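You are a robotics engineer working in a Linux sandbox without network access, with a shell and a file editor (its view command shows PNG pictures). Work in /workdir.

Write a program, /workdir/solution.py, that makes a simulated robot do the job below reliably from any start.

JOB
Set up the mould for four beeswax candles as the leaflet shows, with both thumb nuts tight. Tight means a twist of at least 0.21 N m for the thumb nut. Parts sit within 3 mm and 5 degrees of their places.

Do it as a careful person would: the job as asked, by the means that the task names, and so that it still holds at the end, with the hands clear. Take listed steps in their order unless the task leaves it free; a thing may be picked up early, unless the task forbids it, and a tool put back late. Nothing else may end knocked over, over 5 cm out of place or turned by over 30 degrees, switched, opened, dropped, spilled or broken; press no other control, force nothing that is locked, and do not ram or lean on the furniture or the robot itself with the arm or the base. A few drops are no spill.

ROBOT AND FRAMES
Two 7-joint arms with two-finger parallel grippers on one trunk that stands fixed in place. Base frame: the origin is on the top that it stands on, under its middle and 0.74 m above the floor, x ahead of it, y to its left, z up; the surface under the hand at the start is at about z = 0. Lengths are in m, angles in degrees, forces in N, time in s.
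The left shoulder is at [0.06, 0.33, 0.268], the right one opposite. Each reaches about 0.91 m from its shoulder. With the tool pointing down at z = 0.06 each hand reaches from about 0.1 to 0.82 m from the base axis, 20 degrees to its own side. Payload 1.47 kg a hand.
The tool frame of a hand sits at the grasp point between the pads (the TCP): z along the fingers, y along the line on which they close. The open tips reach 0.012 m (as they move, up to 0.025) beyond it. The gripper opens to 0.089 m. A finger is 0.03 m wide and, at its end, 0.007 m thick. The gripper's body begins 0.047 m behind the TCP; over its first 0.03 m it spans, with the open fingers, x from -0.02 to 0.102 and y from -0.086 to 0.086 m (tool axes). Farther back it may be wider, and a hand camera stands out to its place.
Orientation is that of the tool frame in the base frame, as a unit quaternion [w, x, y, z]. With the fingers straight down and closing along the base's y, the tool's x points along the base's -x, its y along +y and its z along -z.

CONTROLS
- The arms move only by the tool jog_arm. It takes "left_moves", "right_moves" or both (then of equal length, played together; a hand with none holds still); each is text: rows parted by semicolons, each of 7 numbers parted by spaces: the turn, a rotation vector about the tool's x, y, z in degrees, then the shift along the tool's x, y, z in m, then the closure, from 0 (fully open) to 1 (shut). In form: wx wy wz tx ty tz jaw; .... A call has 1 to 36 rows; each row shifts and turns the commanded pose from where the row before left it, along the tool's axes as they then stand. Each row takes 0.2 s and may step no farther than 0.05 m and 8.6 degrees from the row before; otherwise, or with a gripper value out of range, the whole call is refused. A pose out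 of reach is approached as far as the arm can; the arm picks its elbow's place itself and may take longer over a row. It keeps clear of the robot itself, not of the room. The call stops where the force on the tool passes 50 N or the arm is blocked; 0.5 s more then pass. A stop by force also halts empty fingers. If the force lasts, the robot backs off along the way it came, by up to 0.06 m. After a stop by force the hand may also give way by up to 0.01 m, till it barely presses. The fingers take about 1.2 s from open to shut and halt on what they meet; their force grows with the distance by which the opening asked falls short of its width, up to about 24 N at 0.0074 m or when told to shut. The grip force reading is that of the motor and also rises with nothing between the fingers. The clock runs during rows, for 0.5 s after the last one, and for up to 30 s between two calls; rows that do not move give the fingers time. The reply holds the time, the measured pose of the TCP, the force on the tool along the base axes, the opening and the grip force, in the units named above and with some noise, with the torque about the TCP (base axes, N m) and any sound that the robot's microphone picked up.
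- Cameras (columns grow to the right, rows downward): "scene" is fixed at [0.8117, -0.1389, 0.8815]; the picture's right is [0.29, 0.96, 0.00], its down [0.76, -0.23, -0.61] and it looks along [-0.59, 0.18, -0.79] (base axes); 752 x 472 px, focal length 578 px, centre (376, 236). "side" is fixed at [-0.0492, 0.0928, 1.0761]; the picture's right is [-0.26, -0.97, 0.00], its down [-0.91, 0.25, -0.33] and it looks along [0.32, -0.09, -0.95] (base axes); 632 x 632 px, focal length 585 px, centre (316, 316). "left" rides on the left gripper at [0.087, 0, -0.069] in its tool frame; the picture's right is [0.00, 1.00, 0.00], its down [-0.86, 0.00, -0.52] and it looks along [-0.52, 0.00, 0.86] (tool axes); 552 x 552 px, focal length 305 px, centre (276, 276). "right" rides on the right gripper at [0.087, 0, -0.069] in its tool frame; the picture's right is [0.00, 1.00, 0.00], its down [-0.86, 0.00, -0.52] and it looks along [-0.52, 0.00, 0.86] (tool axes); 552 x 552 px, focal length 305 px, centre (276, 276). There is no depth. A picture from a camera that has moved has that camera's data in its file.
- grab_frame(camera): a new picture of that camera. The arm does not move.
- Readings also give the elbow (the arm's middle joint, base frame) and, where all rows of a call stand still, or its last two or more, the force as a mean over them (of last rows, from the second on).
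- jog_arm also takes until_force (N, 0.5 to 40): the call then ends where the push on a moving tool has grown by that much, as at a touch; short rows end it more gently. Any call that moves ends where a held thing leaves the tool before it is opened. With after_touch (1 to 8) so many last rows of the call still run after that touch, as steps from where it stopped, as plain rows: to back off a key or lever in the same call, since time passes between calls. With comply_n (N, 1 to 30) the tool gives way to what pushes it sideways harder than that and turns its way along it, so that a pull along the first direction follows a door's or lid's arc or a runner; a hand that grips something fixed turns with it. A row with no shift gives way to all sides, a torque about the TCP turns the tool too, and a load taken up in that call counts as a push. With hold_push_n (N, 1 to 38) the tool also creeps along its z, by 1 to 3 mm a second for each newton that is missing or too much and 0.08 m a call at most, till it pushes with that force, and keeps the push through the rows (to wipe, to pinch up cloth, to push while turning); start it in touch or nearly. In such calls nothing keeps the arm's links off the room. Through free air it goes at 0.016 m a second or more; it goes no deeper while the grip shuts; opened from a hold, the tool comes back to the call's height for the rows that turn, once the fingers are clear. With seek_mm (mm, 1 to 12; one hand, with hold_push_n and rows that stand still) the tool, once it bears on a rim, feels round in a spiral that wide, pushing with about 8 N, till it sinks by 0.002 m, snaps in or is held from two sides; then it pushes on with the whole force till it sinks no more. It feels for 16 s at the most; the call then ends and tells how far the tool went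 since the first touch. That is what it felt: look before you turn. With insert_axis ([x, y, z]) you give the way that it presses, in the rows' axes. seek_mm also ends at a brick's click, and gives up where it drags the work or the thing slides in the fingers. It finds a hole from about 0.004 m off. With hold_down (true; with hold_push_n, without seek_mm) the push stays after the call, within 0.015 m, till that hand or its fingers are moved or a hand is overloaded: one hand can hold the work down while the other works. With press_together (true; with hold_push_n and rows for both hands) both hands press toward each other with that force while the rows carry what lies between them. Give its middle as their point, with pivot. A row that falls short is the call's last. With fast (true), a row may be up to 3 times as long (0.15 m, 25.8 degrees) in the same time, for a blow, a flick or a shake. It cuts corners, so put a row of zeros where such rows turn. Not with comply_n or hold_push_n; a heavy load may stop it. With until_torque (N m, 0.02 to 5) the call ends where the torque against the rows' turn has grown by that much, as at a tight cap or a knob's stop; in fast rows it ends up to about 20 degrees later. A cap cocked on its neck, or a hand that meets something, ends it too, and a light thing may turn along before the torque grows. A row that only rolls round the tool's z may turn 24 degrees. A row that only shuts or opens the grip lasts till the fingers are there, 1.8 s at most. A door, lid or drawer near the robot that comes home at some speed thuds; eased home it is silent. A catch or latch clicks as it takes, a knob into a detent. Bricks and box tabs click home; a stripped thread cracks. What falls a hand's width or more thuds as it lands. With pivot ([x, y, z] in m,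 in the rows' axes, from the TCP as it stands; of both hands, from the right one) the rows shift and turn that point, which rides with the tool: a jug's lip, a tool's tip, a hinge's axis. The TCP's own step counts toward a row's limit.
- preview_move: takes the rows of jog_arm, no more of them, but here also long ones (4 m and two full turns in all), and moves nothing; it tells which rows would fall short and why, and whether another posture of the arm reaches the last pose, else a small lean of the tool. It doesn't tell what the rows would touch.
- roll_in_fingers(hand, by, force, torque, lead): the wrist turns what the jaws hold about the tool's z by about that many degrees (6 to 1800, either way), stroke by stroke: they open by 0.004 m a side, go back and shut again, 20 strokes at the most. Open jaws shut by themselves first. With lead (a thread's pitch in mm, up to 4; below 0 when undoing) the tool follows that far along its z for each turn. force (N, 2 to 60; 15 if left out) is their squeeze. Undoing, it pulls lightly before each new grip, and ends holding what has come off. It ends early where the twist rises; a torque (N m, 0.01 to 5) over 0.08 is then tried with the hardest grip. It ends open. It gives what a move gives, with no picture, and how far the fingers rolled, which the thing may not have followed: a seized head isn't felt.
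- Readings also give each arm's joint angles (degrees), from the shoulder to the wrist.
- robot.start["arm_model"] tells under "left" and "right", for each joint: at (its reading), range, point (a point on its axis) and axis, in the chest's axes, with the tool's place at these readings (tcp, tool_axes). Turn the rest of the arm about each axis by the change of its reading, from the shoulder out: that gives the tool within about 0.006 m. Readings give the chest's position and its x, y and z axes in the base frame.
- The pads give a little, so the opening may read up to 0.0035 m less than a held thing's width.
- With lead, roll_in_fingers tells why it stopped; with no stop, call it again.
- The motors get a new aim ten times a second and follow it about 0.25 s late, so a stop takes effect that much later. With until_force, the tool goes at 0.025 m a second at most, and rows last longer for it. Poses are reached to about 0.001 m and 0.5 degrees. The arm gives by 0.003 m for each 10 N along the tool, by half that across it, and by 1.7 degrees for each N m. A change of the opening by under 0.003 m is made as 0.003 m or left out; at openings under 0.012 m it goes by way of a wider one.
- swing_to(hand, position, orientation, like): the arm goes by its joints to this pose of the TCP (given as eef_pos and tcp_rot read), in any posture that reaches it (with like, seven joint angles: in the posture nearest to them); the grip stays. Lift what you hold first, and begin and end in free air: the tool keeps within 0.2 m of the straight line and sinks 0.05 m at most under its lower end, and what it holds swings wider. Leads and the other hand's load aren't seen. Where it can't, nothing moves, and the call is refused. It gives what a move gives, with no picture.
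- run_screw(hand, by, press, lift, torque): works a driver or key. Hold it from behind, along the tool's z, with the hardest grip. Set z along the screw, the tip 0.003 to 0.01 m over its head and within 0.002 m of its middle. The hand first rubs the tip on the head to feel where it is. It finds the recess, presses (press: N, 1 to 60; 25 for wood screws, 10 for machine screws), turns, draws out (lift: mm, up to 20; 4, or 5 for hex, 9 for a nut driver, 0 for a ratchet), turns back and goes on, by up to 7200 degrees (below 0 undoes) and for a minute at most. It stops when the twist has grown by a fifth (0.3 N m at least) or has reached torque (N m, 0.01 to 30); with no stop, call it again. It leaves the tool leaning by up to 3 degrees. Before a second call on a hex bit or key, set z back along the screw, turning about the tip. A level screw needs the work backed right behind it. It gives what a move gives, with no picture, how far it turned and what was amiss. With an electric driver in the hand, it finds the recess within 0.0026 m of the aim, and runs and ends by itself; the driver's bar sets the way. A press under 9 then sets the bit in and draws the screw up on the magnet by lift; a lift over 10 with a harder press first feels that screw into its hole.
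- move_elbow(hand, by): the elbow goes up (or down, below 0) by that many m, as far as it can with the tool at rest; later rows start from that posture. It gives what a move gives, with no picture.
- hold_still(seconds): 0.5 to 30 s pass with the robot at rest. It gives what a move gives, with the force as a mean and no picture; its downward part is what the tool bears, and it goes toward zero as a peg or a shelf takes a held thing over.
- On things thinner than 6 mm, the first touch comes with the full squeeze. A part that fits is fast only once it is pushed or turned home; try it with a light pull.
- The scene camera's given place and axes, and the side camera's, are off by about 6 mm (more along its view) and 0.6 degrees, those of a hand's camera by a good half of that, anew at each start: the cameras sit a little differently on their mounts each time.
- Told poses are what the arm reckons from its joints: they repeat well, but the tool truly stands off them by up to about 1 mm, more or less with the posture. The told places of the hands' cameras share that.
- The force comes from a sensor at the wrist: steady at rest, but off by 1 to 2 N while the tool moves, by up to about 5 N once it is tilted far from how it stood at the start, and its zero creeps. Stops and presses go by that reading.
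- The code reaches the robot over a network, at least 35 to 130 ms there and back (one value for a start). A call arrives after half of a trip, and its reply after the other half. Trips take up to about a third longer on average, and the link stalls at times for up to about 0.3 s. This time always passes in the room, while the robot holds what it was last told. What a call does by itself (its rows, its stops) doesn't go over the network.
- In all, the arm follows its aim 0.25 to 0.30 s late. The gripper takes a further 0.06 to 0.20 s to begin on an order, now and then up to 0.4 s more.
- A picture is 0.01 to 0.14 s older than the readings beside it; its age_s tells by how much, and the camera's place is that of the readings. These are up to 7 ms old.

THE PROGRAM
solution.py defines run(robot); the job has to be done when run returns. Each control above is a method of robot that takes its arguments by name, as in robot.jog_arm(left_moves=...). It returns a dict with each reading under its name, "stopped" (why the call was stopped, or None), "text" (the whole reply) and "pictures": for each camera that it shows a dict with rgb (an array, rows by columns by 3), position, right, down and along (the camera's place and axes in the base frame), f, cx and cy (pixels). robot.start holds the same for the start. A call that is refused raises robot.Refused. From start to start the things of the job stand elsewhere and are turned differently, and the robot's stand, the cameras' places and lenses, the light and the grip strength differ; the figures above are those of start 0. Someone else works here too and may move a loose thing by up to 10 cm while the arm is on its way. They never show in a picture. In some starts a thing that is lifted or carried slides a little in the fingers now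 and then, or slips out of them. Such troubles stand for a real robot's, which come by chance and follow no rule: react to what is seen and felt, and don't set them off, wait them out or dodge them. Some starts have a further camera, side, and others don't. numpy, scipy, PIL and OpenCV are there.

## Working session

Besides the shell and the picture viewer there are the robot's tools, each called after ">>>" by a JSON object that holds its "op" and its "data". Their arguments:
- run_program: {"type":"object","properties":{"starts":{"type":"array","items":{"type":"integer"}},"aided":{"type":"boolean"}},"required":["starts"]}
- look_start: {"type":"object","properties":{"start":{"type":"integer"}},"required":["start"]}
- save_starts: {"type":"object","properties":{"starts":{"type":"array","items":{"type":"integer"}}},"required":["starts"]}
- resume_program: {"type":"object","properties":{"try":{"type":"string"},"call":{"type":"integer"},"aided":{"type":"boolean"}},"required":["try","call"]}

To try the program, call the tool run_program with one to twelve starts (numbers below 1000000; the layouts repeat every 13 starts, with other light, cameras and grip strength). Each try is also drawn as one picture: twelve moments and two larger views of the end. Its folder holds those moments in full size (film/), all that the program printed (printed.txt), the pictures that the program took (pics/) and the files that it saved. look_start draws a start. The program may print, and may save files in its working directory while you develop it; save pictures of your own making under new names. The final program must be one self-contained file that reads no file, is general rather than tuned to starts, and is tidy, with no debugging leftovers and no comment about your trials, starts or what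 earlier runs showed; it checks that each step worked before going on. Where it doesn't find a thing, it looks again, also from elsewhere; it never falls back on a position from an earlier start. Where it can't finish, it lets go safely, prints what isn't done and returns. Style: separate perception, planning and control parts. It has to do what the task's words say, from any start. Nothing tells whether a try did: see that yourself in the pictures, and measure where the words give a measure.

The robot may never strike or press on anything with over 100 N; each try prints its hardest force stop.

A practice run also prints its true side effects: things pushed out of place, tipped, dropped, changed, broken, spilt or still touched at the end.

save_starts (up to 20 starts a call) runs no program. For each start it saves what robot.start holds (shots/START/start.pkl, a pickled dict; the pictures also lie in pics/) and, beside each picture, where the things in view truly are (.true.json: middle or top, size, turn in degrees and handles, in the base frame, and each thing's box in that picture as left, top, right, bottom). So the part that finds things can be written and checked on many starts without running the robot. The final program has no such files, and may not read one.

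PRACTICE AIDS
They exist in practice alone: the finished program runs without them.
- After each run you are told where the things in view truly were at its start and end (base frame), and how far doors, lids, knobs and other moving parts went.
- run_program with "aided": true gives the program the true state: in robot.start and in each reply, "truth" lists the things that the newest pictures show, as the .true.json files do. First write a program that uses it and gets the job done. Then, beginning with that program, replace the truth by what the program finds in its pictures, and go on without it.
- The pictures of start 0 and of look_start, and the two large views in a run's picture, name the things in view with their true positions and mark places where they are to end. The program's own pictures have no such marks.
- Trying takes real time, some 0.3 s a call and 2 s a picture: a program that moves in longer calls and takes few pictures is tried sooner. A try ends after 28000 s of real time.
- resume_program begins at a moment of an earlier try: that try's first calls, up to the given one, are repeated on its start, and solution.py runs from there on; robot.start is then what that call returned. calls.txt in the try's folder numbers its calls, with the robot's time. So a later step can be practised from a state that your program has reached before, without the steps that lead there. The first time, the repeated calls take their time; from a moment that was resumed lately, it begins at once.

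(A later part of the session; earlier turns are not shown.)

```bash
cd /workdir; cat src/30_vision.py
```

```text
# ======================================================================================
# Perception: pictures, and the fitting of shapes to their edges
# ======================================================================================
CAMERA_AXES = unit(np.array([[0, 1, 0], [-0.856, 0, -0.517], [-0.517, 0, 0.856]])).T
CAMERA_MOUNT = pose_of((0.0867, 0, -0.069), CAMERA_AXES)
GRIPPER_BODY_ROW = 475
RED = np.array([0.7, -0.7, 0], np.float32)


def sample(image, pixels):
    """Bilinear samples at an array of (column, row) pairs that has two leading axes."""
    pixels = np.asarray(pixels, np.float32)
    return cv2.remap(image, pixels[..., 0], pixels[..., 1], cv2.INTER_LINEAR)


def edge_field(image, faint):
    """Edge directions as (cos, sin) of the doubled normal angle; long at clear edges."""
    image = cv2.GaussianBlur(image, (0, 0), 0.8)
    gx, gy = (cv2.Sobel(image, cv2.CV_32F, *order) / 8 for order in ((1, 0), (0, 1)))
    xx, yy, xy = (gx * gx).sum(2), (gy * gy).sum(2), (gx * gy).sum(2)
    nearby = cv2.GaussianBlur(xx + yy, (0, 0), 2.0)
    return np.dstack([xx - yy, 2 * xy]) / (0.5 * (xx + yy) + 0.5 * nearby + faint ** 2)[..., None]


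class View:
    """A picture of a hand's camera, with the hand's pose and the pixels that its fingers leave free."""

    def __init__(self, picture, tcp, opening, camera):
        left, _, right = np.linalg.svd(np.column_stack([picture[k] for k in ('right', 'down', 'along')]))
        self.hand = pose_of(tcp, left @ right @ CAMERA_AXES.T)
        self.camera = camera
        self.focal = picture['f']
        self.centre = np.array([picture['cx'], picture['cy']]) - 0.5
        self.image = picture['rgb'].astype(np.float32)
        self.tones = np.log(self.image + 12)
        self.free = self._free_pixels(opening)
        self.field = edge_field(self.tones, 0.03) * self.free[..., None]

    def _free_pixels(self, opening):
        free = np.zeros(self.image.shape[:2], np.uint8)
        free[3:GRIPPER_BODY_ROW, 3:-3] = 1
        inner, tip = opening / 2 - 0.0003, finger_reach(opening) + 0.001
        pad = [(0.015, inner, tip), (0.015, inner + 0.008, tip), (0.015, inner + 0.014, tip - 0.012),
               (0.015, inner, tip - 0.05), (0.015, inner + 0.017, tip - 0.05)]
        link = [(0.016, inner + 0.002, tip - 0.036), (0.016, inner + 0.021, tip - 0.03),
                (0.02, 0.009, -0.047), (0.02, inner / 2 + 0.05, -0.047)]
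        for corners in (pad, link):
            for side in (-1, 1):
                points = np.vstack([np.array(corners) * (x, side, 1) for x in (-1, 1)])
                pixels = self.pixels(carried(inverse(self.camera.mount), points))
                cv2.fillConvexPoly(free, cv2.convexHull(np.rint(pixels).astype(np.int32)), 0)
        return free.astype(np.float32)

    @property
    def eye(self):
        return self.hand @ self.camera.mount

    def moved(self, change):
        """The same picture, as if the hand had stood elsewhere by that change."""
        return self._changed(hand=change @ self.hand)

    def without(self, shape, pose):
        """The same picture, leaving out what a shape at that pose hides."""
        hull = cv2.convexHull(np.rint(self.project(carried(pose, shape.corners()))).astype(np.int32))
        covered = cv2.dilate(cv2.fillConvexPoly(np.zeros_like(self.free), hull, 1), np.ones((7, 7)))
        return self._changed(free=self.free * (1 - covered), field=self.field * (1 - covered)[..., None])

    def _changed(self, **fields):
        view = object.__new__(View)
        view.__dict__.update(self.__dict__, **fields)
        return view

    def pixels(self, camera_points):
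        return camera_points[..., :2] / np.maximum(camera_points[..., 2:], 0.005) * self.focal + self.centre

    def project(self, points):
        return self.pixels(carried(inverse(self.eye), points))

    def shows(self, pixels):
        return sample(self.free, pixels[None])[0] > 0.99

    def outline(self, shape, pose):
        """The shape's visible edge points in its own frame, their pixels and outward normals."""
        relative = inverse(self.eye) @ pose
        points, tangents, outward = shape.edges(inverse(relative)[:3, 3])
        pixels, ahead, outside = (self.pixels(carried(relative, points + 1e-4 * step))
                                  for step in (0, tangents, outward))
        normals = unit((ahead - pixels)[:, ::-1] * (1, -1))
        normals *= np.where((normals * (outside - pixels)).sum(1) < 0, -1, 1)[:, None]
        return points, pixels, normals

    def nearest_edges(self, pixels, normals, reach, tint=None):
        """Where the picture's edges cross the normals, and which of them were found."""
        steps = np.arange(-reach - 2, reach + 2.01, 0.25)
        lines = pixels[:, None] + steps[:, None] * normals[:, None]
        across = normals[:, None, ::-1] * (0.8, -0.8)
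        profiles = sum(sample(self.image, lines + k * across) for k in (-1, 0, 1)) / 3
        slopes = 4 * gaussian_filter1d(profiles, 2.5, axis=1, order=1, mode='nearest')
        slopes = np.linalg.norm(slopes, axis=2) if tint is None else np.maximum(-slopes @ tint, 0)
        peaks = (slopes == maximum_filter(slopes, (1, 3))) & (np.abs(steps) <= reach)
        best = np.clip((peaks * slopes * np.exp(-0.6 * (steps / reach) ** 2)).argmax(1), 1, len(steps) - 2)
        rows = np.arange(len(pixels))
        before, peak, after = (slopes[rows, best + k] for k in (-1, 0, 1))
        offsets = steps[best] + np.clip((before - after) / np.minimum(before - 2 * peak + after, -1e-6), -2, 2) / 8
        edges = pixels + offsets[:, None] * normals
        return edges, peaks[rows, best] & (peak > 2.5) & self.shows(edges)


class Camera:
    """Where a hand's camera sits in the tool frame."""

    def __init__(self):
        self.mount = CAMERA_MOUNT


def agreement(shape, pose, views, trials=None, blur=0):
    """How well the pictures' edges bear out the shape at each trial pose near the given one."""
    poses = pose[None] if trials is None else trials
    total, count = np.zeros(len(poses)), 0
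    for view in views:
        points, pixels, normals = view.outline(shape, pose)
        shown = np.flatnonzero(view.shows(pixels)) if len(points) else []
        if len(shown) < 8:
            continue
        if trials is not None:
            shown = shown[np.linspace(0, len(shown) - 1, min(len(shown), 160)).astype(int)]
        points, (nx, ny) = points[shown], normals[shown].T
        relative = (inverse(view.eye) @ poses).astype(np.float32)
        placed = points.astype(np.float32) @ relative[:, :3, :3].transpose(0, 2, 1) + relative[:, None, :3, 3]
        field = cv2.GaussianBlur(view.field, (0, 0), blur) if blur else view.field
        found = sample(field, view.pixels(placed))
        total += found[..., 0] @ (nx * nx - ny * ny) + found[..., 1] @ (2 * nx * ny)
        count += len(points)
    scores = total / max(count, 1)
    return scores[0] if trials is None else scores


def search(shape, pose, views, spans, about=None):
    """The pose within the spans (three shifts, three turns) that agrees best with the pictures."""
    about = pose[:3, 3] if about is None else about
    spans, random = np.array(spans, float), np.random.default_rng(0)
    stages = [(1.5, 0.12), (0.8, 0.05), (0, 0.02), (0, 0)]
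    if np.count_nonzero(spans) > 3:
        stages = [(3, 0.3), (2.5, 0.2), (2, 0.15), (1.2, 0.08)] + stages[1:]
    steps = random.uniform(-1, 1, (4000, 6)) * spans
    steps[:500] *= np.linspace(0, 0.5, 500)[:, None]
    middle = pose
    for blur, spread in stages:
        trials = nudges(steps, about) @ pose
        order = np.argsort(-agreement(shape, middle, views, trials, blur))[:40]
        best, middle = steps[order], trials[order[0]]
        steps = np.clip(np.repeat(best, 30, 0) + random.normal(size=(1200, 6)) * spans * spread, -spans, spans)
        steps[:40] = best
    return middle


def match_edges(shape, placed, leeway, views, reaches, tint=None):
    """Robust least squares on the edges; placed(x, view) is the shape's pose in the camera's frame."""
    leeway = np.array(leeway, float)
    x = np.zeros(len(leeway))
    for reach in reaches:
        matches = []
        for view in views:
            points, pixels, normals = view.outline(shape, view.eye @ placed(x * leeway, view))
            if len(points):
                edges, found = view.nearest_edges(pixels, normals, reach, tint)
                matches.append((view, points[found], edges[found], normals[found]))

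        def misses(x):
            return np.concatenate([[]] + [
                ((view.pixels(carried(placed(x * leeway, view), points)) - edges) * normals).sum(1)
                for view, points, edges, normals in matches])

        slopes = np.column_stack([(misses(x + 1e-3 * step) - misses(x)) / 1e-3 for step in np.eye(len(x))])
        for _ in range(5):
            errors = misses(x)
            weighted = slopes.T / (1 + (errors / (0.2 * reach)) ** 2)
            x = x - np.linalg.solve(weighted @ slopes + np.eye(len(x)), weighted @ errors + x)
    return x * leeway


def refine(shape, pose, views, leeway, about=None, reaches=(2.5, 1.5, 1.5), tint=None):
    """The pose, moved to fit the edges; the leeway (three shifts, three turns) is its doubt."""
    about = pose[:3, 3] if about is None else about
    step = match_edges(shape, lambda x, view: inverse(view.eye) @ nudges(x, about)[0] @ pose,
                       leeway, views, reaches, tint)
    return nudges(step, about)[0] @ pose


def calibrate(camera, foot, views):
    """Corrects the camera's mount from views of the plugs from all sides; returns the foot's pose."""
    def placed(x, view):
        return inverse(view.eye @ nudges(x[6:], np.zeros(3))[0]) @ foot @ nudges(x[:6], np.zeros(3))[0]

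    leeway = [0.02, 0.02, 0.0002, 0, 0, 5] + [0.005] * 3 + [1] * 3
    x = match_edges(PLUGS, placed, leeway, views, (14, 10, 6, 3, 2, 2), RED)
    camera.mount = camera.mount @ nudges(x[6:], np.zeros(3))[0]
    return foot @ nudges(x[:6], np.zeros(3))[0]
```

```bash
cd /workdir; cat src/35_find.py
```

```text
# ======================================================================================
# Perception: finding the parts
# ======================================================================================
MAP_PIXEL = 1.25 * MM


def likeness(tones, hue):
    misses = (tones[..., 0] - tones[..., 1] - hue[0]) ** 2 + (tones[..., 1] - tones[..., 2] - hue[1]) ** 2
    return np.exp(-(misses / 0.24 ** 2) ** 1.5)


def hue_shown(shape, pose, views):
    """The share of the shape's patches that have its hue in the pictures."""
    if shape.hue is None:
        return 1.0
    shares = []
    for view in views:
        pixels = view.project(carried(pose, shape.patches))
        shares.extend(likeness(sample(view.tones, pixels[None])[0], shape.hue)[view.shows(pixels)])
    return np.mean(shares) if shares else 0.0


def level_map(views, corner, size, level, hue):
    """Edges and likeness to a hue on a level plane, as all the pictures show it together."""
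    grid = np.stack(np.meshgrid(np.arange(size[0]), np.arange(size[1]), [0]), -1)[:, :, 0] * MAP_PIXEL
    total, count = np.zeros((size[1], size[0], 3), np.float32), 0
    for view in views:
        pixels = view.project(grid + (*corner, level))
        tones, shown = sample(view.tones, pixels), cv2.erode(sample(view.free, pixels), np.ones((5, 5)))
        tinted = likeness(tones, hue) if hue else 0 * shown
        total += np.dstack([edge_field(tones, 0.03), tinted]) * shown[..., None]
        count += shown
    return cv2.GaussianBlur(total / np.maximum(count, min(len(views), 1.3))[..., None], (0, 0), 0.8)


def level_template(shape, pose, level):
    points, tangents, _ = shape.edges(carried(inverse(pose), 5 * Z))
    points, tangents = carried(pose, points), tangents @ pose[:3, :3].T
    flat = (np.abs(points[:, 2] - level) < 0.005) & (np.abs(tangents[:, 2]) < 0.5)
    points, (tx, ty, _) = points[flat], tangents[flat].T
    half = int(np.linalg.norm(points[:, :2], axis=1).max() / MAP_PIXEL) + 3
    template = np.zeros((2 * half + 1, 2 * half + 1, 3), np.float32)
    columns, rows = (np.rint(points[:, :2] / MAP_PIXEL).astype(int) + half).T
    np.add.at(template, (rows, columns), np.column_stack([ty * ty - tx * tx, -2 * tx * ty, 0 * tx]) / len(tx))
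    if shape.hue:
        columns, rows = (np.rint(carried(pose, shape.patches)[:, :2] / MAP_PIXEL).astype(int) + half).T
        np.add.at(template, (rows, columns, 2), 0.5 / len(rows))
    return template


def candidates(shape, rest, level, yaws, views, middle, span, count):
    """Likely poses of a shape that rests in the given way, within a span of the middle."""
    size = np.rint(2 * np.array(span) / MAP_PIXEL).astype(int)
    corner = np.array(middle[:2]) - span
    templates = [level_template(shape, turn(Z, yaw) @ rest, level) for yaw in yaws]
    margin = len(templates[0]) // 2
    plane = level_map(views, corner - margin * MAP_PIXEL, size + 2 * margin, level, shape.hue)
    scores = np.array([cv2.matchTemplate(plane, template, cv2.TM_CCORR) for template in templates])
    best = scores.max(0)
    rows, columns = np.nonzero(best == maximum_filter(best, 13))
    order = np.argsort(-best[rows, columns])[:count]
    return [shift(*(corner + MAP_PIXEL * np.array([column, row]))) @ turn(Z, yaws[scores[:, row, column].argmax()]) @ rest
            for row, column in zip(rows[order], columns[order])]


class Rest:
    """One way in which a part rests, the level at which it shows best, and the scores that prove it."""

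    def __init__(self, part, pose, level, yaws=(0,), edges=0.6, hue=0.6, racked=False):
        self.part, self.pose, self.level, self.yaws = part, pose, level, yaws
        self.edges, self.hue, self.racked = edges, hue, racked
        self.looks = PIN_HEAD if part is PIN and racked else part


def tipped(degrees, pivot, height):
    """A part turned over about a point of its axis, which ends at that height."""
    return shift(z=height) @ turn(Y, degrees) @ shift(z=-pivot)


RACKED = (Rest(TUBE, shift(z=BOARD_TOP), 0.088, racked=True),
          Rest(PIN, shift(z=BOARD_TOP), 0.120, edges=0.2, hue=0.4, racked=True),
          Rest(PAN, shift(z=RAIL_TOP), 0.020, np.arange(0, 180, 1.5), edges=0.7, racked=True),
          Rest(BAR, shift(z=RAIL_TOP), 0.026, np.arange(0, 180, 1.0), edges=0.85, racked=True),
          Rest(NUT, shift(z=BOARD_TOP), 0.022, racked=True))
ASTRAY = (Rest(TUBE, np.eye(4), 0.080, edges=0.75),
          Rest(TUBE, tipped(90, 0.04, 0.02), 0.020, np.arange(0, 180, 6), edges=0.68),
          Rest(PIN, tipped(86, 0.104, 0.0074), 0.006, np.arange(0, 360, 3), hue=0.4),
          Rest(PAN, np.eye(4), 0.004, np.arange(0, 180, 1.5), hue=0.5),
          Rest(BAR, np.eye(4), 0.010, np.arange(0, 180, 1.0), edges=0.8),
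          Rest(NUT, np.eye(4), 0.014, hue=0.3),
          Rest(NUT, tipped(180, 0.014, 0), 0.011, hue=0.3),
          Rest(NUT, tipped(90, 0.009, 0.013), 0.013, np.arange(0, 360, 15), hue=0.3))


class Thing:
    """A loose part, fitted to the pictures within a span and a tilt of a first guess."""

    def __init__(self, rest, pose, views, span, tilt=0.0):
        self.rest, self.part = rest, rest.part
        about, free = carried(pose, self.part.patches.mean(0) if self.part.hue else self.part.middle), not rest.racked
        turns = 1.5 * (len(rest.yaws) > 1)
        spans = [span, span, span * free, tilt * free, tilt * free, max(turns, 0.4 * tilt * free)]
        pose = search(rest.looks, pose, views, spans, about) if span else pose
        leeway = [0.002, 0.002, 0.002 * free, 2 * free, 2 * free, turns]
        self.pose = refine(rest.looks, pose, views, leeway, about)
        scores = sorted(agreement(rest.looks, self.pose, [view]) for view in views)
        self.edges = np.mean(scores[-2:])
        self.hue = np.mean(sorted(hue_shown(rest.looks, self.pose, [view]) for view in views)[-2:])

    @property
    def certainty(self):
        """1 or more where the pictures prove the part."""
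        return self.edges / self.rest.edges * min(1, self.hue / self.rest.hue) ** 2

    @property
    def middle(self):
        return carried(self.pose, self.part.middle)


def find_things(rests, views, middle, span, supports=(0,), count=6):
    """Loose parts within a span of the middle, on supports of these heights; the most certain first."""
    things = []
    for rest in rests:
        long = rest.part in (PAN, BAR)
        for support in supports:
            for pose in candidates(rest.looks, raised(rest.pose, support), rest.level + support, rest.yaws,
                                   views, middle, span, 1 if long else count):
                things.append(Thing(rest, pose, views, 0.002 if rest.racked else 0.007, 8 if long else 15))
    distinct = []
    for thing in sorted(things, key=lambda thing: -thing.certainty):
        if not any(other.part is thing.part and np.linalg.norm(other.middle - thing.middle) < 0.02 for other in distinct):
            distinct.append(thing)
    return distinct


def find_bare_foot(views, middle, span):
    """The bare foot, with its x axis towards the robot's right, or None."""
    for pose in candidates(PLUGS, np.eye(4), 0.022, np.arange(-180, 0, 2), views, middle, span, 3):
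        if min(hue_shown(PLUGS, pose, views), hue_shown(FOOT, pose, views)) > 0.4:
            return pose
    return None


def find_leaflet(views):
    """The leaflet that leans in front of the robot, or None."""
    pose, = candidates(LEAFLET, turn(X, 54), 0, np.arange(-120, -60, 1.0), views, (0.5, 0), (0.12, 0.3), 1)
    return pose if hue_shown(LEAFLET, pose, views) > 0.5 else None


def fit_level(shape, pose, views, span):
    """A level shape's pose within a span of the given one, and how well the pictures bear it out."""
    pose = search(shape, pose, views, [span, span, 0, 0, 0, span / 0.002]) if span else pose
    pose = refine(shape, pose, views, [0.001, 0.001, 0, 0, 0, 0.5])
    return pose, agreement(shape, pose, views)


def find_mould(shape, foot, views):
    """The foot's pose, from all that is built on it, or None. It may have been pushed elsewhere."""
    pose, score = fit_level(shape, foot, views, 0.003)
    if score < 0.65:
        yaws = heading(foot) + np.arange(-44, 45, 2)
        guesses = candidates(FOOT, np.eye(4), FOOT_TOP, yaws, views, foot[:2, 3], (0.12, 0.12), 5)
        pose, score = max([(pose, score)] + [fit_level(shape, guess, views, 0.008) for guess in guesses],
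                          key=lambda fit: fit[1])
    trace('mould', inverse(foot) @ pose, round(score, 2))  #DEV
    return pose if score > 0.55 else None


def is_seated(place, foot, views):
    """Whether the pictures show the part at its place."""
    looks, seat = PIN_HEAD if place.part is PIN else place.part, place.pose(foot)
    seen = refine(looks, seat, views, [0.001, 0.001, 0.002, 0, 0, 0.5])
    edges, hue = agreement(looks, seen, views), hue_shown(looks, seen, views)
    trace('seated', place.part.name, inverse(seat) @ seen, round(edges, 2), round(hue, 2))  #DEV
    return distance(seen, seat) < 0.003 and (edges > 0.3 and hue > 0.3 if place.part is PIN else edges > 0.65)


def between_pads(part, held, pads):
    """The pose that shutting the flat pads gives a part: square to them and midway between them."""
    side = Y * np.sign(held[1, 1]) if part in (PAN, BAR) else Y
    up = unit(held[:3, 2] * (1, 0, 1))
    about = carried(inverse(held), pads) * ((1, 0, 1) if part in (PAN, BAR) else Z)
    pose = pose_of(rotation=np.column_stack([np.cross(side, up), side, up]))
    return shift(*(carried(held, about) * (1, 0, 1) - carried(pose, about))) @ pose


def find_in_hand(part, held, pads, views):
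    """The held part's pose in the first view's tool frame, and how well the pictures bear it out."""
    views = [view.moved(inverse(views[0].hand)) for view in views]
    spans, leeway = [0.012, 0, 0.012, 0, 15, 0], [0.002, 0.0005, 0.002, 0.5, 2, 0.5]
    if part is PIN:
        spans, leeway = [0.006, 0.001, 0.008, 1, 12, 0], [0.001, 0.0005, 0.002, 0.5, 2, 0.5]
    kept, slid = (refine(part, pose, views, leeway, pads) for pose in (held, search(part, held, views, spans, pads)))
    return max([(kept, agreement(part, kept, views) + 0.05), (slid, agreement(part, slid, views))],
               key=lambda fit: fit[1])
```

```bash
cd /workdir; cat src/40_plan.py src/50_control.py
```

```text
# ======================================================================================
# Planning: postures, grasps and hand poses
# ======================================================================================
MIRROR = {'left': 1, 'right': -1}
SHOULDER = np.array([0.06, 0.33])
# With the wrist flipped over, a hand pointing down reaches close to its own arm's base.
FLIP_PATH = ((0, -25, 0, 120, 0, 85, -90), (-30, -12, 35, 110, 50, 35, -80), (-65, 8, 80, 102, 100, -15, -70),
             (-100, 22, 120, 108, 135, -60, -60), (-110, 31, 128, 117, 155, -84, -58))
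SWING_RADII = (0.215, 0.48)
CLEAR_HEIGHT = 0.165
FINGER_HALF_WIDTH = 0.015


class Kinematics:
    """The arm's joints, as the robot describes them."""

    def __init__(self, start, side):
        model = start['arm_model'][side]
        self.mirror = MIRROR[side]
        self.at, self.axes = np.array(model['at']), unit(np.array(model['axis']))
        self.low, self.high = (np.array(model['range']) + (2, -2)).T
        self.points = np.array(model['point']) + start['chest position']
        self.tool = pose_of(np.array(model['tcp']) + start['chest position'], np.array(model['tool_axes']).T)
        self.shoulder = SHOULDER * (1, self.mirror)

    def forward(self, joints):
        """The hand's pose, and each joint's point and axis."""
        pose, points, axes = np.eye(4), [], []
        for point, axis, change in zip(self.points, self.axes, joints - self.at):
            points.append(carried(pose, point))
            axes.append(pose[:3, :3] @ axis)
            pose = pose @ turn(axis, change, point)
        return pose @ self.tool, np.array(points), np.array(axes)

    def posture(self, hand):
        """Joint angles with the wrist flipped that come nearest to the pose, and whether they reach it."""
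        bearing = self.mirror * self.bearing(hand)
        roll = wrapped(self.mirror * hand_yaw(hand) - bearing + 20)
        joints, ease = np.array([-60 - bearing, 18, 70, 135, 155, -45, roll]), np.array([1, 1, 1, 1, 0.1, 1, 1])
        for _ in range(80):
            pose, points, axes = self.forward(joints)
            miss = np.r_[hand[:3, 3] - pose[:3, 3], 0.3 * pose[:3, :3] @ np.radians(rotation_from(pose, hand))]
            if np.linalg.norm(miss) < 1e-4:
                return joints, True
            slopes = np.vstack([np.cross(axes, pose[:3, 3] - points).T, 0.3 * axes.T]) * ease
            step = np.degrees(ease * np.linalg.solve(slopes.T @ slopes + 1e-5 * np.eye(7), slopes.T @ miss))
            joints += step * min(1, 12 / np.abs(step).max())
            joints[6] = wrapped(joints[6])
            ease[:6] *= (self.low < joints)[:6] & (joints < self.high)[:6]
            joints[:6] = np.clip(joints, self.low, self.high)[:6]
        return joints, False

    def bearing(self, pose):
        return np.degrees(np.arctan2(*(pose[:2, 3] - self.shoulder)[::-1]))

    def radius(self, pose):
        return np.linalg.norm(pose[:2, 3] - self.shoulder)

    def has_room(self, hand):
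        """Whether the wrist and the hand's camera stay far enough from the arm's own base."""
        return (self.radius(hand @ shift(z=-0.21)) > (0.175 if hand[2, 3] < 0.085 else 0.147)
                and self.radius(hand @ shift(x=0.1)) > 0.15)

    def swing_point(self, hand):
        """The pose, moved in or out to where the arm can swing to and from."""
        radius = self.radius(hand)
        return shift(*unit(hand[:2, 3] - self.shoulder) * (np.clip(radius, *SWING_RADII) - radius)) @ hand


def hand_points(opening):
    """Points on the fingers, under the gripper's body and round the wrist, in the tool frame."""
    inner, tip = opening / 2, finger_reach(opening)
    profile = [(0, 0), (0.007, 0), (0.007, 0.008), (0.013, 0.009), (0, 0.012), (0.014, 0.02), (0, 0.024),
               (0.021, 0.034), (0, 0.04), (0.027, 0.048), (0.036, 0.06)]
    fingers = [(x, side * (inner + out), tip - back) for x in np.linspace(-1, 1, 7) * FINGER_HALF_WIDTH
               for side in (-1, 1) for out, back in profile]
    body = [(x, y, -0.047) for x in np.linspace(-0.02, 0.102, 11) for y in np.linspace(-0.086, 0.086, 15)]
    wrist = [(0.05 * np.cos(angle), 0.05 * np.sin(angle), z) for angle in np.arange(16) * np.pi / 8 for z in (-0.1, -0.15)]
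    return np.array(fingers + body + wrist)


def clearance(hand, opening, obstacles):
    """The gap that the hand keeps to the obstacles on its way down to this pose."""
    points = carried(hand, hand_points(opening))
    points = np.vstack([points + rise * Z for rise in (0, 0.015, 0.03, 0.05, 0.08)])
    return min([1.0] + [shape.gap(carried(inverse(pose), points)) for shape, pose in obstacles])


class Grip:
    """One way to take a part.

    It has the part's width there, the opening for it, the finger tips' height over the part's underside,
    and the leans to try. On a lying part it lies at a height of the part's own axis, at these yaws from it.
    """

    def __init__(self, width, opening, tips, leans, along=0.0, yaws=(0, 180), cost=0):
        self.width, self.opening, self.tips, self.leans = width, opening, tips, leans
        self.along, self.yaws, self.cost = along, yaws, cost


UPRIGHT, LYING, FLIPPED = 'upright', 'lying', 'flipped'
ANY_LEAN, ENDWISE = (0, 12, -15, -30, -45), (90, -90)
GRIPS = {
    (TUBE, UPRIGHT): [Grip(0.040, 0.060, 0.058, (0, 4, 8)), Grip(0.040, 0.050, 0.064, (0, -15, -30, 15), cost=3)],
    (PAN, UPRIGHT): [Grip(0.054, 0.074, 0, (0, 6, 12)), Grip(0.054, 0.062, 0.008, (0, -15, 15), cost=3)],
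    (NUT, UPRIGHT): [Grip(0.027, 0.044, 0.0045, (0, 5, 8, 11, 14)), Grip(0.027, 0.035, 0.007, (0, -15, -30), cost=3)],
    (BAR, UPRIGHT): [Grip(0.018, 0.036, 0, (0, 6, 12)), Grip(0.018, 0.026, 0.004, (0, -15, 15), cost=3)],
    (PIN, UPRIGHT): [Grip(0.015, 0.032, 0.098, (0, 4, 8))],
    (TUBE, LYING): [Grip(0.040, opening, 0.011, (25, 20) + ANY_LEAN, along, cost=cost)
                    for opening, along, cost in ((0.058, 0.055, 0), (0.05, 0.04, 1), (0.05, 0.065, 1), (0.05, 0.015, 2))]
    + [Grip(0.080, 0.089, 0.006, ANY_LEAN, 0.04, ENDWISE, 2)],
    (PIN, LYING): [Grip(0.015, 0.028, 0.002, (24, 20) + ANY_LEAN, 0.099)]
    + [Grip(0.003, 0.016, tips, ANY_LEAN, along, cost=2) for tips, along in ((0.0045, 0.07), (0.006, 0.04))],
    (NUT, LYING): [Grip(0.027, 0.039, 0.008, (24, 20) + ANY_LEAN, 0.013), Grip(0.014, 0.026, 0.008, ANY_LEAN, 0.007, ENDWISE, 2)],
    (NUT, FLIPPED): [Grip(0.027, 0.039, 0.003, (20,) + ANY_LEAN)]}
RADII = {TUBE: 0.020, PIN: 0.0074, NUT: 0.013}
LEAST_RIGHTING_LEAN = 20


def attitude(thing):
    rise = thing.pose[2, 2]
    return LYING if abs(rise) < 0.7 else UPRIGHT if rise > 0 or thing.part is not NUT else FLIPPED


class Grasp:
    """A grip on a thing by one arm, at a yaw and a lean."""

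    def __init__(self, side, thing, grip, yaw, lean):
        self.side, self.thing, self.grip, self.yaw, self.lean = side, thing, grip, yaw, lean
        self.part, self.attitude = thing.part, attitude(thing)
        self.frame = self._frame()
        tips = max(grip.tips, 0.001 + FINGER_HALF_WIDTH * np.sin(np.radians(abs(lean))))
        self.hand = (self.frame @ hand_down(tips * Z, yaw if self.attitude == LYING else 0, lean)
                     @ shift(z=-finger_reach(grip.width)))

    def _frame(self):
        """Under the gripped spot with z upwards; a lying part's top points along -x."""
        pose, axis = self.thing.pose, self.thing.pose[:3, 2]
        if self.attitude == LYING:
            up = unit(Z - axis[2] * axis)
            under = carried(pose, self.grip.along * Z) - RADII[self.part] * up
            return pose_of(under, np.column_stack([-axis, np.cross(axis, up), up]))
        up = axis * np.sign(axis[2])
        yaw = self.yaw + (heading(pose) if self.part in (PAN, BAR) else 0)
        under = self.thing.middle - self.part.middle[2] * up
        return shift(*under) @ turn(unit(np.cross(Z, up)), angle_between(Z, up)) @ turn(Z, yaw)

    def on(self, thing):
        """The same grasp on the thing as it was seen anew."""
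        return Grasp(self.side, thing, self.grip, self.yaw, self.lean)

    @property
    def pads(self):
        """The middle of the pads' hold, in the tool frame."""
        return (finger_reach(self.grip.width) - 0.006) * Z

    @property
    def rights(self):
        """Whether leaning the hand back gives a tipped part a quarter turn towards upright."""
        return (self.side == 'left' and self.lean >= LEAST_RIGHTING_LEAN
                and (self.attitude == FLIPPED or self.attitude == LYING and self.yaw == 0))

    @property
    def can_seat(self):
        return self.attitude == UPRIGHT or self.part is PIN and self.rights


def grasp_options(thing, side, kinematics):
    """All grasps of one arm on the thing, each with its cost."""
    pointing = attitude(thing) != LYING and thing.part not in (PAN, BAR)
    liked = kinematics.bearing(thing.pose) + 180 if pointing and thing.part is not PIN else -90 * kinematics.mirror
    for grip in GRIPS.get((thing.part, attitude(thing)), ()):
        for yaw in liked + np.arange(0, 360, 15) if pointing else grip.yaws:
            for lean in grip.leans:
                grasp = Grasp(side, thing, grip, yaw, lean)
                cost = grip.cost + abs(wrapped(hand_yaw(grasp.hand) - liked)) / 90 + 10 * kinematics.radius(grasp.hand)
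                if grasp.attitude == UPRIGHT:
                    yield cost + abs(lean) / 8, grasp
                else:
                    yield cost + (-lean / 8 if grasp.rights else 8 + abs(lean) / 20), grasp


def plan_grasp(thing, arms, obstacles, failed):
    """The best grasp on the thing that is unlike the failed hand poses, or None; arms maps sides to kinematics."""
    things = [thing]
    if thing.part is TUBE and attitude(thing) == LYING:
        things.append(copy.copy(thing))
        things[1].pose = thing.pose @ turn(Y, 180, TUBE.middle)
    underside = carried(thing.pose, thing.part.corners())[:, 2].min()
    ground = [(GROUND, shift(z=BOARD_TOP if thing.rest.racked else max(underside - 0.001, 0) * (underside > 0.004)))]
    options = []
    for side, kinematics in arms.items():
        for cost, grasp in (option for thing in things for option in grasp_options(thing, side, kinematics)):
            hand = grasp.hand
            if not kinematics.has_room(hand) or kinematics.radius(hand) > 0.62 or any(
                    distance(hand, other) < 0.008 and np.linalg.norm(rotation_from(hand, other)) < 12 for other in failed):
                continue
            gap = clearance(hand, grasp.grip.opening, obstacles)
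            if gap > 0.001 and clearance(hand, grasp.grip.width, ground) > -0.001:
                options.append((cost + max(0, 0.006 - gap) / 0.001, grasp))
    for _, grasp in sorted(options, key=lambda option: option[0]):
        if all(arms[grasp.side].posture(raised(grasp.hand, rise))[1] for rise in (0.05, 0)):
            return grasp
    return None


def plan_seating(part, held, seat, yaw):
    """The hand pose, at about that yaw, that puts a part held in this way at its seat."""
    level = hand_down((0, 0, 0), yaw)
    axis = (level @ held)[:3, 2]
    hand = turn(unit(np.cross(axis, Z)), angle_between(axis, Z)) @ level
    if part in (PAN, BAR):
        hand = turn(Z, wrapped(heading(seat) - heading(hand @ held), 180)) @ hand
    return shift(*(seat[:3, 3] - (hand @ held)[:3, 3])) @ hand


def plan_setting_down(grasp, held, foot, obstacles):
    """The hand pose that rests a held part on the free table in front of the mould.

    A grasp that rights the part turns it by a quarter. A part that stays lying points to the robot's left,
    which suits a righting grasp. An upright pin cannot stand, so it is laid down as far as the hand can lean.
    """
    tilt = 90 if grasp.rights else 60 if grasp.attitude == UPRIGHT and grasp.part is PIN else 0
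    yaw = 180 * bool(tilt) + 180 * (grasp.side == 'right' and grasp.attitude != LYING)
    hand = turn(Z, heading(foot) + yaw) @ turn(Y, tilt) @ inverse(grasp.frame) @ grasp.hand
    body = carried(hand @ held, grasp.part.corners())
    lowest = min(body[:, 2].min(), carried(hand, hand_points(grasp.grip.width))[:, 2].min())
    middle = np.r_[carried(hand @ held, grasp.part.middle)[:2], lowest]

    def room(spot):
        change = shift(*(spot - middle))
        gaps = [shape.gap(carried(inverse(pose) @ change, body)) for shape, pose in obstacles]
        return min(clearance(change @ hand, grasp.grip.opening, obstacles), *gaps, 0.03)

    free_table = [carried(foot, (x, y, 0)) for y in (0.135, 0.12, 0.15, 0.105) for x in (0, -0.03, 0.03, -0.06)]
    return shift(*(max(free_table, key=room) - middle)) @ hand


# ======================================================================================
# Control: one arm
# ======================================================================================
FULL_OPENING = 0.089
ROWS_PER_CALL = 36


class Setback(Exception):
    """A step did not work as it should; it may be tried again."""


class Arm:
    """Moves one arm. Rows are steps from the commanded pose, which is kept as the aim.

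    While it holds a part, grasp tells how that was taken and held is its pose in the tool frame.
    """

    def __init__(self, robot, side):
        self.robot, self.side, self.mirror = robot, side, MIRROR[side]
        self.reply = robot.start
        self.kinematics, self.camera = Kinematics(robot.start, side), Camera()
        self.aim, self.jaw = self.pose, 0.0
        self.grasp = self.held = self.let_go_at = None

    def _reading(self, name):
        return np.array(self.reply[f'{self.side}_{name}'], float)

    @property
    def pose(self):
        return pose_of(self._reading('eef_pos'), Rotation.from_quat(np.roll(self._reading('tcp_rot'), -1)).as_matrix())

    @property
    def opening(self):
        return float(self._reading('grip_width'))

    @property
    def twist(self):
        """The torque that resists a clockwise turn, seen from above."""
        return self._reading('ft_torque')[2]

    def look(self):
        picture = self.robot.grab_frame(camera=self.side)['pictures'][self.side]
        keep(self, picture)  #DEV
        return View(picture, self._reading('eef_pos'), self.opening, self.camera)

    def _call(self, control, **arguments):
        """Runs a control. Returns whether it ended early in a way that its arguments asked for."""
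        try:
            self.reply = getattr(self.robot, control)(**arguments)
        except self.robot.Refused as refusal:
            raise Setback(f'the {self.side} arm refused a move: {refusal}') from None
        stopped = self.reply['stopped'] or ''
        heard(self, control, arguments)  #DEV
        if stopped:
            self.aim = self.pose
        if self.grasp and ('left the tool' in stopped or self.opening < self.grasp.grip.width - 0.006):
            name, self.grasp = self.grasp.part.name, None
            self.aim = self.let_go_at = self.pose
            raise Setback(f'the {name} slipped out of the fingers')
        if stopped and 'asked' not in stopped and 'seek_mm' not in arguments:
            raise Setback(f'the {self.side} arm was stopped: {stopped}')
        return bool(stopped)

    def _rows(self, poses, step):
        rows, start = [], self.aim
        for goal in poses:
            rotation = rotation_from(start, goal)
            count = int(max(distance(start, goal) / step, np.linalg.norm(rotation) / 8, 1) + 0.999)
            stride = (goal[:3, 3] - start[:3, 3]) / count
            for k in range(count):
                axes = start[:3, :3] @ Rotation.from_rotvec(np.radians(rotation) * k / count).as_matrix()
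                rows.append([*rotation / count, *stride @ axes, self.jaw])
            start = goal
        return rows

    def _still(self, count):
        return [[0] * 6 + [self.jaw]] * count

    def _jog(self, rows, **options):
        text = '; '.join(' '.join(f'{value:.6f}' for value in row) for row in rows)
        return self._call('jog_arm', **{f'{self.side}_moves': text}, **options)

    def move(self, *poses, step=0.04, settle=False, **options):
        """Goes straight through the poses. Returns whether an asked-for touch ended the move."""
        rows = self._rows(poses, step) + self._still(2 * settle)
        for first in range(0, len(rows), ROWS_PER_CALL):
            if self._jog(rows[first:first + ROWS_PER_CALL], **options):
                return True
        self.aim = poses[-1]
        miss = distance(self.pose, self.aim)
        if miss > 0.0013 or np.linalg.norm(rotation_from(self.pose, self.aim)) > 0.7:
            trace('miss', ((self.pose - self.aim)[:3, 3] / MM).round(1), rotation_from(self.pose, self.aim).round(1))  #DEV
            self.aim = self.pose
        if miss > 0.006:
            raise Setback(f'the {self.side} arm fell short of a pose')
        return False

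    def feel(self, pose, force, step=0.004):
        """Goes slowly towards the pose. Returns whether something was touched."""
        return self.move(pose, step=step, until_force=force)

    def swing(self, pose, joints):
        orientation = np.roll(Rotation.from_matrix(pose[:3, :3]).as_quat(), 1)
        self._call('swing_to', hand=self.side, position=pose[:3, 3].tolist(),
                   orientation=orientation.tolist(), like=[float(angle) for angle in joints])
        self.aim = pose

    def flip_wrist(self):
        for joints in FLIP_PATH:
            self.swing(self.kinematics.forward(joints)[0], joints)

    def above_all(self, hand):
        """The pose, raised till the fingers and what they hold clear all the work."""
        points = hand_points(self.opening)
        if self.grasp:
            points = np.vstack([points, carried(self.held, self.grasp.part.corners())])
        return raised(hand, max(0, CLEAR_HEIGHT - carried(hand, points)[:, 2].min()))

    def _top(self, hand):
        """A pose over this one from which the arm can swing freely, with the joint angles for it."""
        for pose in (hand, hand_down(hand[:3, 3], hand_yaw(hand))):
            top = self.kinematics.swing_point(self.above_all(pose))
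            joints, reached = self.kinematics.posture(top)
            if reached:
                break
        return top, joints

    def rise(self):
        """Goes straight up a little, then on to where the arm can swing freely."""
        top, _ = self._top(self.aim)
        if distance(top, self.aim) > 0.002:
            self.move(raised(self.aim, min(0.03, top[2, 3] - self.aim[2, 3])), top)

    def travel(self, hand):
        """Goes over the top of all the work to the pose."""
        self.rise()
        top, joints = self._top(hand)
        self.swing(top, joints)
        if not np.allclose(top, hand, atol=1e-4):
            self.move(hand, settle=True)

    def open_to(self, opening):
        if self.grasp:
            self.grasp, self.let_go_at = None, self.aim
        self.jaw = 1 - opening / FULL_OPENING
        self._jog(self._still(1))

    def shut(self):
        self.jaw = 1.0
        self._jog(self._still(1))

    def resting_twist(self):
        """The mean of a few readings of the twist, with the hand at rest."""
        twists = []
        for _ in range(3):
            self._jog(self._still(1))
            twists.append(self.twist)
        return np.mean(twists)

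    def roll(self, degrees, **options):
        """Turns the hand about its own axis, clockwise seen from above. Returns whether a torque ended it."""
        count = int(abs(degrees) / 22.5 + 0.999) or 1
        goal = self.aim @ turn(Z, degrees)
        resisted = self._jog([[0, 0, degrees / count, 0, 0, 0, self.jaw]] * count, **options)
        self.aim = self.pose if resisted else goal
        return resisted

    def seek_hole(self, force, radius):
        """Presses down and feels round till the held part sinks in."""
        self._jog(self._still(3), hold_push_n=force, seek_mm=radius / MM, insert_axis=(-self.aim[2, :3]).tolist())
        self.aim = self.pose
```

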